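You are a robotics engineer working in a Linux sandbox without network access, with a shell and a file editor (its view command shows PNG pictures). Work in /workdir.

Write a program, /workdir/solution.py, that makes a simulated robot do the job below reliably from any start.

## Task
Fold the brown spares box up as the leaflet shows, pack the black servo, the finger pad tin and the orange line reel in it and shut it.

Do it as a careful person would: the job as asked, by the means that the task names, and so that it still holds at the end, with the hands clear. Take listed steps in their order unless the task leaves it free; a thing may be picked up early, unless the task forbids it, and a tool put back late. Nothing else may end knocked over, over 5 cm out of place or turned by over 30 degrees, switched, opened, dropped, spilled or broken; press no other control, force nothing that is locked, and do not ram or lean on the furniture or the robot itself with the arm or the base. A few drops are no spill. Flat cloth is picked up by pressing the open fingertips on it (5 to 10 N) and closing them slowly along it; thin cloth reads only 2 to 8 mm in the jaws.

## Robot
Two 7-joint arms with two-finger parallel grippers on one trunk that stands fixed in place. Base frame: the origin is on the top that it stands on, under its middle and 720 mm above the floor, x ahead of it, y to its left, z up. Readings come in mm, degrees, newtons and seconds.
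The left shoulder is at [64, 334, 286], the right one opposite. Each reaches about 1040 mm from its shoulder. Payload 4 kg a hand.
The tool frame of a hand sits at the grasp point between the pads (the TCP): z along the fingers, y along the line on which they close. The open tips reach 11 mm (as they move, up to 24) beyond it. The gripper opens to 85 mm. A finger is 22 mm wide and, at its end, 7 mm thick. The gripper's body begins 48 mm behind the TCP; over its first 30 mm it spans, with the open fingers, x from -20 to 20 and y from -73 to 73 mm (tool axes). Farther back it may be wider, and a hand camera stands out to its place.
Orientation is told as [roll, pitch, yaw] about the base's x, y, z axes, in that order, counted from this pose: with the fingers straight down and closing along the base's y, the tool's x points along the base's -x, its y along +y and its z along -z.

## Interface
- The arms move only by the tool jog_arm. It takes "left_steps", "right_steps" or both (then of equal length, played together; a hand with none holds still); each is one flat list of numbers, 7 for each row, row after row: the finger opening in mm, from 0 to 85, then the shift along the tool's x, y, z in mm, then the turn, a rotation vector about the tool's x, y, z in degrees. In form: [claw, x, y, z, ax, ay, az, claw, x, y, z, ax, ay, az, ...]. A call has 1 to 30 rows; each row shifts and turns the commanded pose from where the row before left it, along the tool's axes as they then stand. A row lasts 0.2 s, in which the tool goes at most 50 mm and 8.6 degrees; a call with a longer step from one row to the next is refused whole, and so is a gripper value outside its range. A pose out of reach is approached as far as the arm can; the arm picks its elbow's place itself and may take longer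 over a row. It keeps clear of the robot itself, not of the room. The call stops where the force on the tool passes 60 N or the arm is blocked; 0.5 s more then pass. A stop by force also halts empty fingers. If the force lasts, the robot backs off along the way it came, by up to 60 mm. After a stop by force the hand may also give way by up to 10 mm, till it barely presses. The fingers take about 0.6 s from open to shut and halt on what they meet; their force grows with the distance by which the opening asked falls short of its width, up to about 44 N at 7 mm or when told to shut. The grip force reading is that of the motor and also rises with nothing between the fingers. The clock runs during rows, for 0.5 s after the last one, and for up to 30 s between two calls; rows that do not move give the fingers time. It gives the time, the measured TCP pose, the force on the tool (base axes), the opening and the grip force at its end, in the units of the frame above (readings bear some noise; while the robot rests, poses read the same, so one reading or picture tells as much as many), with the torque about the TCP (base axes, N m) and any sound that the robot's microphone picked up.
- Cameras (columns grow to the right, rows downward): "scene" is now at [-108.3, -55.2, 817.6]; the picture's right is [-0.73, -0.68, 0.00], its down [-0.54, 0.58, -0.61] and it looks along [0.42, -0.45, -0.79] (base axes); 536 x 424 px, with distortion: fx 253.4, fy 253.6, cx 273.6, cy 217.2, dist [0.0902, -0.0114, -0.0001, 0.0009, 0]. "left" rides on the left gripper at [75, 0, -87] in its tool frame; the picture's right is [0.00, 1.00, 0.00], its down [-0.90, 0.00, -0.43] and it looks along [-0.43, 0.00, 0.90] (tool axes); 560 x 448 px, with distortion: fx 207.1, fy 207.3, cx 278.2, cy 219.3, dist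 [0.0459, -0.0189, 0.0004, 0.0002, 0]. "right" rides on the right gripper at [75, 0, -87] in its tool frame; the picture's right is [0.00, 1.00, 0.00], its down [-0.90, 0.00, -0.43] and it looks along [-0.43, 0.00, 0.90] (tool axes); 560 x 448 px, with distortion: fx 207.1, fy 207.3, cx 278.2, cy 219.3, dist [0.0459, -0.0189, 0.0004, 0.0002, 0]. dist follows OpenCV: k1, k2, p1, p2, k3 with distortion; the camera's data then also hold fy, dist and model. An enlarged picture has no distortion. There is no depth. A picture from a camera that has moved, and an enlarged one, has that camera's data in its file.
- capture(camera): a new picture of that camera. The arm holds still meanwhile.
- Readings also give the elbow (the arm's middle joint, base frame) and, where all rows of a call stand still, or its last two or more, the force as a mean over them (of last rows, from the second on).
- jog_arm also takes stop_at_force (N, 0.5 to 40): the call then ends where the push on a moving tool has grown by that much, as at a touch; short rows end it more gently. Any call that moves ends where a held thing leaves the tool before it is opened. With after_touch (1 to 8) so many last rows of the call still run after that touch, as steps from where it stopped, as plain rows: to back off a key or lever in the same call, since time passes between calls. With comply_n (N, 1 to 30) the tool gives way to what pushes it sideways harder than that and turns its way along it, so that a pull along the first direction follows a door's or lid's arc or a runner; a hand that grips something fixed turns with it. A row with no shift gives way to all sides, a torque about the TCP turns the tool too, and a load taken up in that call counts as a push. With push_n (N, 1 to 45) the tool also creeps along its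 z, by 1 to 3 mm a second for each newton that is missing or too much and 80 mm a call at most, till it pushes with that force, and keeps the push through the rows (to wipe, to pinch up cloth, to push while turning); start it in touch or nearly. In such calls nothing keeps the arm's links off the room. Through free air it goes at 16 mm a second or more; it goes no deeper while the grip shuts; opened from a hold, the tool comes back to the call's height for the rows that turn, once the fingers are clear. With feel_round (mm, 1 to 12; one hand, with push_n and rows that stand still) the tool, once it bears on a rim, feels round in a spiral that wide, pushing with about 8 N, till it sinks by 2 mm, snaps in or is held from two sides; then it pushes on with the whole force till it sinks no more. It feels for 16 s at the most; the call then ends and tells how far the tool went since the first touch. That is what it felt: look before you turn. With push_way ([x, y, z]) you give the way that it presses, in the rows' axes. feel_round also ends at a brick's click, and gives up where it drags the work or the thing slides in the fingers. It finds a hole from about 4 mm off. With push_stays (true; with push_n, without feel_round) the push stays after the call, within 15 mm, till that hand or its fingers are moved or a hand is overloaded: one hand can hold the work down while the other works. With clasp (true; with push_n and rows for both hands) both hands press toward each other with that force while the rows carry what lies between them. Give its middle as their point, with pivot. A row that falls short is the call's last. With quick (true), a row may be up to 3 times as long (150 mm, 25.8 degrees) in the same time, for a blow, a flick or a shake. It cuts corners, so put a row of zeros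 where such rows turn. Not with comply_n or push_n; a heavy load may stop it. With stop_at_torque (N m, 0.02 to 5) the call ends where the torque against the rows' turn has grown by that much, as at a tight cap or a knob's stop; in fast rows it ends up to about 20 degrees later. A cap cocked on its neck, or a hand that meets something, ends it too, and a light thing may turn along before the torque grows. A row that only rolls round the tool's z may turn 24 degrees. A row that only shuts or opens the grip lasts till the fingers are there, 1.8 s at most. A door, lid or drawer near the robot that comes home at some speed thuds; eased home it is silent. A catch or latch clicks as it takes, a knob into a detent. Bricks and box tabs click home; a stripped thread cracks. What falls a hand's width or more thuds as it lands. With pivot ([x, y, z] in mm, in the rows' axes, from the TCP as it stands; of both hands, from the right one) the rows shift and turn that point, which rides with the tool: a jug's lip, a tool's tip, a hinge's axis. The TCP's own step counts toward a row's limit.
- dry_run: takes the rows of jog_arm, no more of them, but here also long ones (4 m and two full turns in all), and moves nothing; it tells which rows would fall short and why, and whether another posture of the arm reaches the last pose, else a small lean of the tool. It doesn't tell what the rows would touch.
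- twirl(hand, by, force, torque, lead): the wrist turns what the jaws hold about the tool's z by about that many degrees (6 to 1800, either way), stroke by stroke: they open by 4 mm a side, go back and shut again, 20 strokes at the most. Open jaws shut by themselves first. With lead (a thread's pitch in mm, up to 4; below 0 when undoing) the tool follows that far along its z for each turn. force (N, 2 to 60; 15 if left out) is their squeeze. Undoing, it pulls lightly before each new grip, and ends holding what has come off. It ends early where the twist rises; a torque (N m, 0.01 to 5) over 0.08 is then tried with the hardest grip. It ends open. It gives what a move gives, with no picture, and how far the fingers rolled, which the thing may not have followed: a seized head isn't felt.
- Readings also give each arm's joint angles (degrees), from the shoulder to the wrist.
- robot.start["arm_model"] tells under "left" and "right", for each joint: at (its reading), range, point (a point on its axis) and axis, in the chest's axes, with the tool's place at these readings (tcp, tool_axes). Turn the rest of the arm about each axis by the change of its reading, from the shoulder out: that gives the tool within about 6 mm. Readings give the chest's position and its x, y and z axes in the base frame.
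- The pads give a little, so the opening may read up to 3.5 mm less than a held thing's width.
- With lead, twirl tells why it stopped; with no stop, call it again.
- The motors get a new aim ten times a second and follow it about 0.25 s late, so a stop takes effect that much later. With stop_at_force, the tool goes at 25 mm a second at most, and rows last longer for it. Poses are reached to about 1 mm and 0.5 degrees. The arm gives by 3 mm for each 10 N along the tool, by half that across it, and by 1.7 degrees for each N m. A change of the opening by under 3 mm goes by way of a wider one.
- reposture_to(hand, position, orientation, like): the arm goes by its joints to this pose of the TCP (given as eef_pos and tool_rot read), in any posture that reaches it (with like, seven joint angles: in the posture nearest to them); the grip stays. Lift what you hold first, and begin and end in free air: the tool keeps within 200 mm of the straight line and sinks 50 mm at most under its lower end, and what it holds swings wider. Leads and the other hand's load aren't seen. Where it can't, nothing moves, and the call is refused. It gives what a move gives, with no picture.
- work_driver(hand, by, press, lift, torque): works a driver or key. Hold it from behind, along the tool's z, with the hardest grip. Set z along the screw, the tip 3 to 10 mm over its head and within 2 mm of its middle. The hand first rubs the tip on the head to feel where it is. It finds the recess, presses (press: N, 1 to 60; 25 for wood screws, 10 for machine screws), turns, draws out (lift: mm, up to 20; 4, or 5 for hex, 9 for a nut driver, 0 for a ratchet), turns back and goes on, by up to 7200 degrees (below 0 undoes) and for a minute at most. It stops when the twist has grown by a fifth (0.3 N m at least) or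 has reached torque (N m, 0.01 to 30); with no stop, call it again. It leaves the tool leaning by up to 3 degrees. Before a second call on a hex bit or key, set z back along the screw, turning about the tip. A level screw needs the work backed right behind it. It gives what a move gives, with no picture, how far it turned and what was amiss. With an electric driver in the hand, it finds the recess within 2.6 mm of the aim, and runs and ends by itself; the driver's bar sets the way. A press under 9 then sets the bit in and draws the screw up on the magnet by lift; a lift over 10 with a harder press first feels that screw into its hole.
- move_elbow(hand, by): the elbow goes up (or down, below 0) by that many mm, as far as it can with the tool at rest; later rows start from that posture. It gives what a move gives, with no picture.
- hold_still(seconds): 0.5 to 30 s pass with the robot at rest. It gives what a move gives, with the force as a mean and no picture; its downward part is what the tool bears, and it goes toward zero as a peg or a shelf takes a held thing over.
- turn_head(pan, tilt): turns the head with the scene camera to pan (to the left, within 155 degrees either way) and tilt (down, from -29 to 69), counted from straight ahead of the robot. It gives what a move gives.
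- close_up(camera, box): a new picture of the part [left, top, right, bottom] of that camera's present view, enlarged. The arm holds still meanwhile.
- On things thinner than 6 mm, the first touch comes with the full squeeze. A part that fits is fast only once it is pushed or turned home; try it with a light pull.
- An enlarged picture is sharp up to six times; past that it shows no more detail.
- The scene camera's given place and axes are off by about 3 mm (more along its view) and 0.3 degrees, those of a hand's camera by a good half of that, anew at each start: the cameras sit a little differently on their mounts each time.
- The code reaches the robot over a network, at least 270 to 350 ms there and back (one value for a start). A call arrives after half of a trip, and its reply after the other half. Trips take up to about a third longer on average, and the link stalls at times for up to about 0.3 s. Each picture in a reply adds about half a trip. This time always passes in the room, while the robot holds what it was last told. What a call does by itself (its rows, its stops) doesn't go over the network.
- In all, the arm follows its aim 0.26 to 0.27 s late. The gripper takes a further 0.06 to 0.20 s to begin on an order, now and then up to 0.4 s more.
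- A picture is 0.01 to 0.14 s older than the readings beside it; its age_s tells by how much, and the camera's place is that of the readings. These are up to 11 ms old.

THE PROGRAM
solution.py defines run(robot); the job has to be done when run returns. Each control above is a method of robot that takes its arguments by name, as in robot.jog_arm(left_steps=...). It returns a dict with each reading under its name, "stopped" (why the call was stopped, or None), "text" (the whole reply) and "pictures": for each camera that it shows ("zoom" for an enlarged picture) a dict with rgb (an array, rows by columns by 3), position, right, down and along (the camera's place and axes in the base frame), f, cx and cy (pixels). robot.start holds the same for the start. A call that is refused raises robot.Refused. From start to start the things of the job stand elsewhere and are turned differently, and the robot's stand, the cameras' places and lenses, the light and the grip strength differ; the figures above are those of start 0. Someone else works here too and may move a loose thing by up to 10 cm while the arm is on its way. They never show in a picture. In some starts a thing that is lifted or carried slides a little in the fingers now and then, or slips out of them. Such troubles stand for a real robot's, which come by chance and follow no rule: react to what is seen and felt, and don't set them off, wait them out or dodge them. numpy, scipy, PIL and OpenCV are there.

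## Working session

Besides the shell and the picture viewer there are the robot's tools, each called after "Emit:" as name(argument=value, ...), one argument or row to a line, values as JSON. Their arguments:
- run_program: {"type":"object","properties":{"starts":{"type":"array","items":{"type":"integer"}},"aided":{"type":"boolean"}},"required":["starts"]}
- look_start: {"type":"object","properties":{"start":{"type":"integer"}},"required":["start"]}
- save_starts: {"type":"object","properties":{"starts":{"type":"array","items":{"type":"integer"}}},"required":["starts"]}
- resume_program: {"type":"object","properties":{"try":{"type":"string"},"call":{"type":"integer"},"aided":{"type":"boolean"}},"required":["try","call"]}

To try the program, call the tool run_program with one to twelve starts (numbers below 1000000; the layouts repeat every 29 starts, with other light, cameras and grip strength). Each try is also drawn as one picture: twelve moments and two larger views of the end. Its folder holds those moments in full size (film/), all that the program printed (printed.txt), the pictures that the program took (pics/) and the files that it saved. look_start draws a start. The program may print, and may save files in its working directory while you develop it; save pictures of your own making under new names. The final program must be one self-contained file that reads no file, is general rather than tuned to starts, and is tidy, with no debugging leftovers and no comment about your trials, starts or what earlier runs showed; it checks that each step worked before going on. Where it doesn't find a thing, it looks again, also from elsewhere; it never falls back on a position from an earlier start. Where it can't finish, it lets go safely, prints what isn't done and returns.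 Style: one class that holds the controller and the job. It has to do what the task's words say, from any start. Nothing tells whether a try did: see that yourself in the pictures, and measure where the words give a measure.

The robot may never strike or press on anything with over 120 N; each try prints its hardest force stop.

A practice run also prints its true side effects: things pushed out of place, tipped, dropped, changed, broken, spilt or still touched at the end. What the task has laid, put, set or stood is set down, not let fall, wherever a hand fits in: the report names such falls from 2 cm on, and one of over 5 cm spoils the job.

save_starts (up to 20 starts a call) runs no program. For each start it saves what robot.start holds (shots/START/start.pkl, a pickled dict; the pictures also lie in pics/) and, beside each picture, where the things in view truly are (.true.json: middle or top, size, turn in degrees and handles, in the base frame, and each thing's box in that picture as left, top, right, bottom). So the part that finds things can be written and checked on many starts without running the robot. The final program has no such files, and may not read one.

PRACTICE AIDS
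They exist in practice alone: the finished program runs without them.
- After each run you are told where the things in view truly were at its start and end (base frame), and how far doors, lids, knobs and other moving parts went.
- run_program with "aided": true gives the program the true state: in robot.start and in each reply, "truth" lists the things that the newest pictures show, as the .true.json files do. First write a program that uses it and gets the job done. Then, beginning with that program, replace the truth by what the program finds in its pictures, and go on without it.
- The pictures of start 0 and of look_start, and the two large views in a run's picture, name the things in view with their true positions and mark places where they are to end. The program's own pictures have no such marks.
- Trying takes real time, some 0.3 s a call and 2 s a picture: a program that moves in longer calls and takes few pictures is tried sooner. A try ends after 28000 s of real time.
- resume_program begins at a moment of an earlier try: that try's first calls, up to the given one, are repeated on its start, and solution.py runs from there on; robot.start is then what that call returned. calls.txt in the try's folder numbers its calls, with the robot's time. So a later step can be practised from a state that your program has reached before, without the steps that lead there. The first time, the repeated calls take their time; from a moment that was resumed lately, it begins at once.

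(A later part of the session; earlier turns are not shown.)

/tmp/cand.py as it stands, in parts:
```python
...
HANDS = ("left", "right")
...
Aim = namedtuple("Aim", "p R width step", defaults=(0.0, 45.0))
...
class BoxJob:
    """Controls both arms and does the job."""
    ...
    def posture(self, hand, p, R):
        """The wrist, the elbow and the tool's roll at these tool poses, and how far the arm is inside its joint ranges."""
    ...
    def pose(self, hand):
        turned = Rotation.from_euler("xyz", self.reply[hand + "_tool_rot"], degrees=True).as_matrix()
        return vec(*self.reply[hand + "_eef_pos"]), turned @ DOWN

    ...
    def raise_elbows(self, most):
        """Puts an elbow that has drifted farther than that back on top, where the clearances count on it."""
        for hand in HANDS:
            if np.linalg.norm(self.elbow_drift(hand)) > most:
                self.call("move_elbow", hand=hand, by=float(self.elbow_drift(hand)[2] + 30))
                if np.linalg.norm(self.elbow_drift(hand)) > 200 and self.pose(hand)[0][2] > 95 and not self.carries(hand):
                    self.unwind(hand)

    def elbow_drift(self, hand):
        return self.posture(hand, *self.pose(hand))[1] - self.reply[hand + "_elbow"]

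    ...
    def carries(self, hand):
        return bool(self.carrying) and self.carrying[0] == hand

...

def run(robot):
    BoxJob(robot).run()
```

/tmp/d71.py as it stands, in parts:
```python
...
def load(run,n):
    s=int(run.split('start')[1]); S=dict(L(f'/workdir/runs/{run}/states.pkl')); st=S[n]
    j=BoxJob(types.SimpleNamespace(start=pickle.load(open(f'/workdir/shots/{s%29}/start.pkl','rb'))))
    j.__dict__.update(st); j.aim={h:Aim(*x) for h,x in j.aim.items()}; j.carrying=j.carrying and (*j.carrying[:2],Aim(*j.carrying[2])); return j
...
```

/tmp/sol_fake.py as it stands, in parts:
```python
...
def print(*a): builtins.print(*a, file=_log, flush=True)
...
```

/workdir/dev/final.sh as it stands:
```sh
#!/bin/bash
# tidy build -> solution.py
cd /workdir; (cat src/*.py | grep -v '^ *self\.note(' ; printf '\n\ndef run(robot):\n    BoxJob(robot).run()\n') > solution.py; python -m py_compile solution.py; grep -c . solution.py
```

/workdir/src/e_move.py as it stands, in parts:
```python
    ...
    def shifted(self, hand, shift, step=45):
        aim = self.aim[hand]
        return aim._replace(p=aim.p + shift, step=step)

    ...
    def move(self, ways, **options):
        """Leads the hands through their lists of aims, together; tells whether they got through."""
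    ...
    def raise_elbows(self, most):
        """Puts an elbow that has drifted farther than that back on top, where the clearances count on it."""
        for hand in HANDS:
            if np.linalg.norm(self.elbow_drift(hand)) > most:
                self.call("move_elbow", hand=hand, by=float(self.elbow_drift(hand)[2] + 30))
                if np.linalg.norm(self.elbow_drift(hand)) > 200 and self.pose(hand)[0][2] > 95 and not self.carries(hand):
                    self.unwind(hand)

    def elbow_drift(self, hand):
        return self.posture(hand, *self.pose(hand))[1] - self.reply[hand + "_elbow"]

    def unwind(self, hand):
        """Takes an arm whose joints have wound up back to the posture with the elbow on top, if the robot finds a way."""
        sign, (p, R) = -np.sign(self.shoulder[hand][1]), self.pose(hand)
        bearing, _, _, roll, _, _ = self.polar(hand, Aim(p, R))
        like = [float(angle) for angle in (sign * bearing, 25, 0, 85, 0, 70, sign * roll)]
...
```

```bash
cd /workdir && python - <<'E'
s=open('/tmp/cand.py').read()
s=s[:s.rindex('def run(robot)')]+'''
def run(robot):
    import pickle, types
    j=BoxJob(types.SimpleNamespace(start=pickle.load(open("/workdir/shots/1/start.pkl","rb")))); j.robot=robot
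    j.reply=robot.hold_still(seconds=.5)
    for h in HANDS: j.aim[h]=Aim(*j.pose(h),0.0)
    c=j.call
    def call(name,**a):
        try: r=c(name,**a)
        except robot.Refused as e:
            print("REFUSED",name,e); raise
        print(name,a,r["text"][:260].replace("\\n"," ")); tell(); return r
    def tell():
        for h in HANDS: print("   ",h,j.pose(h)[0].round(),j.reply[h+"_joint angles"],j.reply[h+"_elbow"],j.elbow_drift(h).round())
    j.call=call; tell(); j.raise_elbows(60); j.raise_elbows(60); robot.capture(camera="scene")
'''
open('solution.py','w').write(s)
E
```

```text
(no output)
```

Emit:
resume_program(
  try="083_start146",
  call=386,
  aided=true,
)

```text
start 146: the program ran to its end; ended at 861 s after 6 calls; force stops 0; side effects: none; picture: runs/084_start146/film.png
truly, at the start (base frame, mm): brown spares box middle [182.0, 86.0, 2.0], turned 17.0 degrees; black servo middle [147.0, -233.0, 10.0], turned -152.0 degrees; brown spares box inside top [182.0, 87.0, 3.0], turned 17.0 degrees; finger pad tin middle [56.0, -216.0, 10.0], turned -157.0 degrees; orange line reel middle [272.0, -225.0, 10.0], turned 97.0 degrees; brown spares box right front ear middle [328.0, 1.0, 2.0], turned to -0.0 degrees (shut 90.0, open 0.0); leaflet middle [523.0, 153.0, 133.0], turned -92.0 degrees; brown spares box wall top middle [225.0, -57.0, 2.0], turned to -0.0 degrees (shut 90.0, open 0.0); brown spares box inner wall middle [232.0, -84.0, 2.0], turned to 0.0 degrees (shut 90.0, open 0.0); brown spares box front wall middle [217.0, -31.0, 2.0], turned to -0.0 degrees (shut 90.0, open 0.0); brown spares box right side middle [294.0, 119.0, 2.0], turned to 0.0 degrees (shut 90.0, open 0.0); brown spares box left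 front ear middle [106.0, -65.0, 2.0], turned to -0.0 degrees (shut 90.0, open 0.0); brown spares box right back ear middle [259.0, 234.0, 2.0], turned to 0.0 degrees (shut 90.0, open 0.0); brown spares box left side middle [71.0, 52.0, 2.0], turned to 0.0 degrees (shut 90.0, open 0.0); brown spares box back wall middle [148.0, 202.0, 2.0], turned to -0.0 degrees (shut 90.0, open 0.0)
truly, at the end (base frame, mm): brown spares box middle [325.0, -303.0, 2.0], turned 28.0 degrees; black servo middle [338.0, 380.0, 10.0], turned -92.0 degrees; brown spares box inside top [325.0, -302.0, 3.0], turned 28.0 degrees; finger pad tin middle [313.0, 259.0, 10.0], turned -156.0 degrees; orange line reel middle [580.0, -491.0, 10.0], turned -123.0 degrees; brown spares box right back ear middle [338.0, -190.0, 26.0], turned to 87.5 degrees (shut 90.0, open 0.0); brown spares box back wall middle [269.0, -196.0, 2.0], turned to -0.2 degrees (shut 90.0, open 0.0); brown spares box right lid wing middle [287.0, -51.0, 20.0], turned to 101.5 degrees (shut 90.0, open 0.0); brown spares box lid middle [215.0, -93.0, 2.0], turned to 0.1 degrees (shut 90.0, open 0.0); brown spares box left back ear middle [224.0, -248.0, 27.0], turned to 84.1 degrees (shut 90.0, open 0.0); brown spares box left lid wing middle [139.0, -129.0, 21.0], turned to 99.1 degrees (shut 90.0, open 0.0); brown spares box lid flap middle [168.0, -3.0, 19.0], turned to 59.5 degrees (shut 90.0, open 0.0); brown spares box right side middle [406.0, -260.0, 26.0], turned to 89.9 degrees (shut 90.0, open 0.0); brown spares box left side middle [244.0, -346.0, 26.0], turned to 89.2 degrees (shut 90.0, open 0.0); brown spares box wall top middle [369.0, -386.0, 51.0], turned to 89.3 degrees (shut 90.0, open 0.0); brown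 spares box inner wall middle [367.0, -382.0, 27.0], turned to 89.9 degrees (shut 90.0, open 0.0)
truly, parts that move: brown spares box right front ear turns from 90 (shut) to 0 (open) degrees: -0 at the start, -78.9 to 161.2 on the way, 89.6 at the end; brown spares box wall top turns from 90 (shut) to 0 (open) degrees: -0 at the start, -0 to 96.6 on the way, 89.3 at the end; brown spares box inner wall turns from 90 (shut) to 0 (open) degrees: 0 at the start, 0 to 109 on the way, 89.9 at the end; brown spares box front wall turns from 90 (shut) to 0 (open) degrees: -0 at the start, -0.1 to 91 on the way, 89.4 at the end; brown spares box right side turns from 90 (shut) to 0 (open) degrees: 0 at the start, 0 to 161.3 on the way, 89.9 at the end; brown spares box left front ear turns from 90 (shut) to 0 (open) degrees: -0 at the start, -78.3 to 148.4 on the way, 89.6 at the end; brown spares box right back ear turns from 90 (shut) to 0 (open) degrees: 0 at the start, -78.9 to 155 on the way, 87.5 at the end; brown spares box left side turns from 90 (shut) to 0 (open) degrees: 0 at the start, 0 to 161.2 on the way, 89.2 at the end
    left [334. 381. 104.] [-0.2, 22.6, 31.8, 130.8, -35.7, 43.4, -28.6] [224.2, 335.5, 673.7] [-27.  57.   5.]
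    right [ 270. -142.  100.] [175.1, -34.5, 149.8, 120.8, -5.2, 49.0, -36.7] [296.7, -332.4, 632.9] [-33.  79.  13.]
move_elbow {'hand': 'left', 'by': 35.05759351350832} time: 856.3 left_eef_pos: [334.7, 381.9, 103.8] left_tool_rot: [0.2, -14.1, -91.5] left_wrist_force: [-0.6, 0.4, 0.8] left_wrist_torque: [0.01, 0.0, -0.01] left_gripper_width: 73.0 left_grip_force: 0.1 left_joint angles: [-1.4, 22.5, 30.2, 130.7, -35.1, 43.0, 
    left [335. 382. 104.] [-1.4, 22.5, 30.2, 130.7, -35.1, 43.0, -29.3] [224.6, 342.2, 670.9] [-27.  51.   8.]
    right [ 270. -142.  100.] [175.0, -34.5, 149.8, 120.8, -5.2, 49.0, -36.7] [296.7, -332.4, 632.9] [-33.  79.  13.]
move_elbow {'hand': 'right', 'by': 43.11921720480757} time: 857.5 left_eef_pos: [334.6, 381.8, 103.7] left_tool_rot: [0.1, -14.1, -91.5] left_wrist_force: [-0.5, -0.2, 0.1] left_wrist_torque: [0.0, 0.02, 0.03] left_gripper_width: 73.0 left_grip_force: 0.0 left_joint angles: [-1.4, 22.5, 30.2, 130.7, -35.1, 43.0, 
    left [335. 382. 104.] [-1.4, 22.5, 30.2, 130.7, -35.1, 43.0, -29.3] [225.3, 338.5, 673.7] [-28.  55.   5.]
    right [ 270. -142.  100.] [175.0, -34.5, 149.8, 120.8, -5.2, 49.0, -36.7] [296.7, -332.4, 632.9] [-33.  79.  13.]
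move_elbow {'hand': 'left', 'by': 34.784084122662534} time: 858.6 left_eef_pos: [334.6, 381.8, 103.7] left_tool_rot: [0.1, -14.1, -91.5] left_wrist_force: [-0.3, 0.5, 0.2] left_wrist_torque: [0.02, -0.01, 0.04] left_gripper_width: 73.0 left_grip_force: 0.1 left_joint angles: [-1.4, 22.5, 30.2, 130.7, -35.1, 43.0,
    left [335. 382. 104.] [-1.4, 22.5, 30.2, 130.7, -35.1, 43.0, -29.3] [225.3, 338.5, 673.7] [-28.  55.   5.]
    right [ 270. -142.  100.] [175.0, -34.5, 149.8, 120.8, -5.2, 49.0, -36.7] [296.7, -332.4, 632.9] [-33.  79.  13.]
move_elbow {'hand': 'right', 'by': 43.17135311044228} time: 859.9 left_eef_pos: [334.6, 381.8, 103.7] left_tool_rot: [0.1, -14.1, -91.5] left_wrist_force: [-0.6, 0.3, -0.5] left_wrist_torque: [0.03, 0.04, 0.01] left_gripper_width: 73.0 left_grip_force: 0.1 left_joint angles: [-1.4, 22.5, 30.2, 130.7, -35.1, 43.0,
    left [335. 382. 104.] [-1.4, 22.5, 30.2, 130.7, -35.1, 43.0, -29.3] [225.3, 338.5, 673.7] [-28.  55.   5.]
    right [ 270. -142.  100.] [175.0, -34.5, 149.8, 120.8, -5.2, 49.0, -36.7] [296.7, -332.4, 632.9] [-33.  79.  13.]
```

```bash
cd /workdir && cp old/final_083.py solution.py
```

```text
(no output)
```

```bash
cd /workdir && python - <<'E'
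import sys
sys.path.insert(0,'dev'); from ed import sub
sub('src/e_move.py','''            if np.linalg.norm(self.elbow_drift(hand)) > most:
                self.call("move_elbow", hand=hand, by=float(self.elbow_drift(hand)[2] + 30))
                if np.linalg.norm(self.elbow_drift(hand)) > 200 and self.pose(hand)[0][2] > 95 and not self.carries(hand):
                    self.unwind(hand)

    def elbow_drift(self, hand):
        return self.posture(hand, *self.pose(hand))[1] - self.reply[hand + "_elbow"]

    def unwind(self, hand):
        """Takes an arm whose joints have wound up back to the posture with the elbow on top, if the robot finds a way."""
        sign, (p, R) = -np.sign(self.shoulder[hand][1]), self.pose(hand)
''','''            wound = np.abs(self.reply[hand + "_joint angles"][:3]).max() > 170
            if wound and self.pose(hand)[0][2] > 85 and not self.carries(hand):
                self.unwind(hand)
            off = self.posture(hand, *self.pose(hand))[1] - self.reply[hand + "_elbow"]
            if np.linalg.norm(off) > most:
                self.call("move_elbow", hand=hand, by=float(off[2] + 30))

    def unwind(self, hand):
        """Lifts a hand whose shoulder has wound up to a joint's end and turns the joints back, if the robot finds a way."""
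        self.move({hand: [self.shifted(hand, max(170 - self.aim[hand].p[2], 0) * Z, 25)]})
        sign, (p, R) = -np.sign(self.shoulder[hand][1]), self.pose(hand)
''')
E
bash dev/final.sh; awk 'length>140' solution.py | wc -l; cp solution.py /tmp/cand.py; python - <<'E'
s=open('/tmp/cand.py').read()
s=s[:s.rindex('def run(robot)')]+'''
def run(robot):
    import pickle, types
    j=BoxJob(types.SimpleNamespace(start=pickle.load(open("/workdir/shots/1/start.pkl","rb")))); j.robot=robot
    j.reply=robot.hold_still(seconds=.5)
    for h in HANDS: j.aim[h]=Aim(*j.pose(h),0.0)
    j.aim["left"]=j.aim["left"]._replace(width=72.0)
    c=j.call
    def call(name,**a):
        try: r=c(name,**a)
        except robot.Refused as e:
            print("REFUSED",name,e); raise
        print(name,r["stopped"],r["time"],j.pose("right")[0].round(),j.reply["right_joint angles"],j.reply["right_elbow"]); return r
    j.call=call; j.raise_elbows(60); j.raise_elbows(60); robot.capture(camera="scene")
'''
open('solution.py','w').write(s)
E
```

```text
1794
0
```

```bash
cd /workdir; cp solution.py /tmp/test_unwind.py; ls -la /tmp/cand.py old | tail -20; diff /tmp/cand.py old/final_083.py; cat /tmp/test_unwind.py | tail -40
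```

```text
-rw-r--r-- 1 agent agent 113249 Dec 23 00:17 /tmp/cand.py

old:
total 512
drwxr-xr-x  7 agent agent   4096 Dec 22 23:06 .
drwxr-xr-x 10 agent agent   4096 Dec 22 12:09 ..
-rw-r--r--  1 agent agent   7879 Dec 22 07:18 a_head_056.py
-rw-r--r--  1 agent agent  17388 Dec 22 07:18 c_plan_056.py
-rw-r--r--  1 agent agent 104965 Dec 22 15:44 final_068.py
-rw-r--r--  1 agent agent 110717 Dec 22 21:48 final_078.py
-rw-r--r--  1 agent agent 111801 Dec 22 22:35 final_079.py
-rw-r--r--  1 agent agent 112099 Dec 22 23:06 final_083.py
-rw-r--r--  1 agent agent  14405 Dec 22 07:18 h_fold_056.py
drwxr-xr-x  2 agent agent   4096 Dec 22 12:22 src_062
drwxr-xr-x  2 agent agent   4096 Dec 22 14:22 src_067
drwxr-xr-x  2 agent agent   4096 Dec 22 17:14 src_069
drwxr-xr-x  2 agent agent   4096 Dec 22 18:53 src_074
drwxr-xr-x  2 agent agent   4096 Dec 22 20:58 src_076
6d5
< import contextlib
1113,1115d1111
<             wound = np.abs(self.reply[hand + "_joint angles"][:3]).max() > 170
<             if wound and self.pose(hand)[0][2] > 85 and not self.carries(hand):
<                 self.unwind(hand)
1120,1129d1115
<     def unwind(self, hand):
<         """Lifts a hand whose shoulder has wound up to a joint's end and turns the joints back, if the robot finds a way."""
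<         self.move({hand: [self.shifted(hand, max(170 - self.aim[hand].p[2], 0) * Z, 25)]})
<         sign, (p, R) = -np.sign(self.shoulder[hand][1]), self.pose(hand)
<         bearing, _, _, roll, _, _ = self.polar(hand, Aim(p, R))
<         like = [float(angle) for angle in (sign * bearing, 25, 0, 85, 0, 70, sign * roll)]
<         with contextlib.suppress(self.robot.Refused):
<             self.call("reposture_to", hand=hand, position=p.tolist(), orientation=list(self.reply[hand + "_tool_rot"]), like=like)
<             self.settle(hand)
< 
1167c1153
<         """Tool poses that hold a thing which stands at these places, and their clearances by hand; no card may be between the jaws."""
---
>         """Tool poses that hold a thing which stands at these places, and their clearances by hand."""
1174,1176d1159
<         for share in (0, .35, .7):
<             between = self.hand_balls(p, R, share * width)[:, :2]
<             near = np.minimum(near, 4 * (self.card_gap((between - self.place[0]) @ self.place[1], self.angles) + 5))
            self.plan = self.plan if isinstance(error, Lost) else None
            return str(error)

    def run(self):
        """Works on after each setback, till ten have come at the same point of the job."""
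        setbacks = Counter()
        while 10 not in setbacks.values():
            trouble = self.attempt(self.work)
            self.attempt(self.let_go)
            if not trouble:
                break
            point = len(self.done), len(self.packed)
            setbacks[point] += 1
            if setbacks[point] > 2:
                self.attempt(self.withdraw)
            if setbacks[point] % 4 == 0:
                self.barred, self.scores = [], {}
        self.attempt(self.withdraw)
        if trouble:
            left = [name for names in STAGES for name in names if name not in self.done]
            loose = [name for name in ITEMS if name not in self.packed]
            print(f"Not finished, as {trouble}. Not folded: {', '.join(left) or 'nothing'}. Not packed: {', '.join(loose) or 'nothing'}.")
        else:
            print("The box is folded, packed and shut.")



def run(robot):
    import pickle, types
    j=BoxJob(types.SimpleNamespace(start=pickle.load(open("/workdir/shots/1/start.pkl","rb")))); j.robot=robot
    j.reply=robot.hold_still(seconds=.5)
    for h in HANDS: j.aim[h]=Aim(*j.pose(h),0.0)
    j.aim["left"]=j.aim["left"]._replace(width=72.0)
    c=j.call
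    def call(name,**a):
        try: r=c(name,**a)
        except robot.Refused as e:
            print("REFUSED",name,e); raise
        print(name,r["stopped"],r["time"],j.pose("right")[0].round(),j.reply["right_joint angles"],j.reply["right_elbow"]); return r
    j.call=call; j.raise_elbows(60); j.raise_elbows(60); robot.capture(camera="scene")
```

```bash
cd /workdir; cp /tmp/cand.py solution.py; cp /tmp/cand.py old/final_085.py; python -c "import ast;ast.parse(open('solution.py').read())"; awk 'length>140' solution.py | wc -l; grep -n "open(\|pickle" solution.py | head; tail -5 solution.py
```

```text
0
            print("The box is folded, packed and shut.")


def run(robot):
    BoxJob(robot).run()
```

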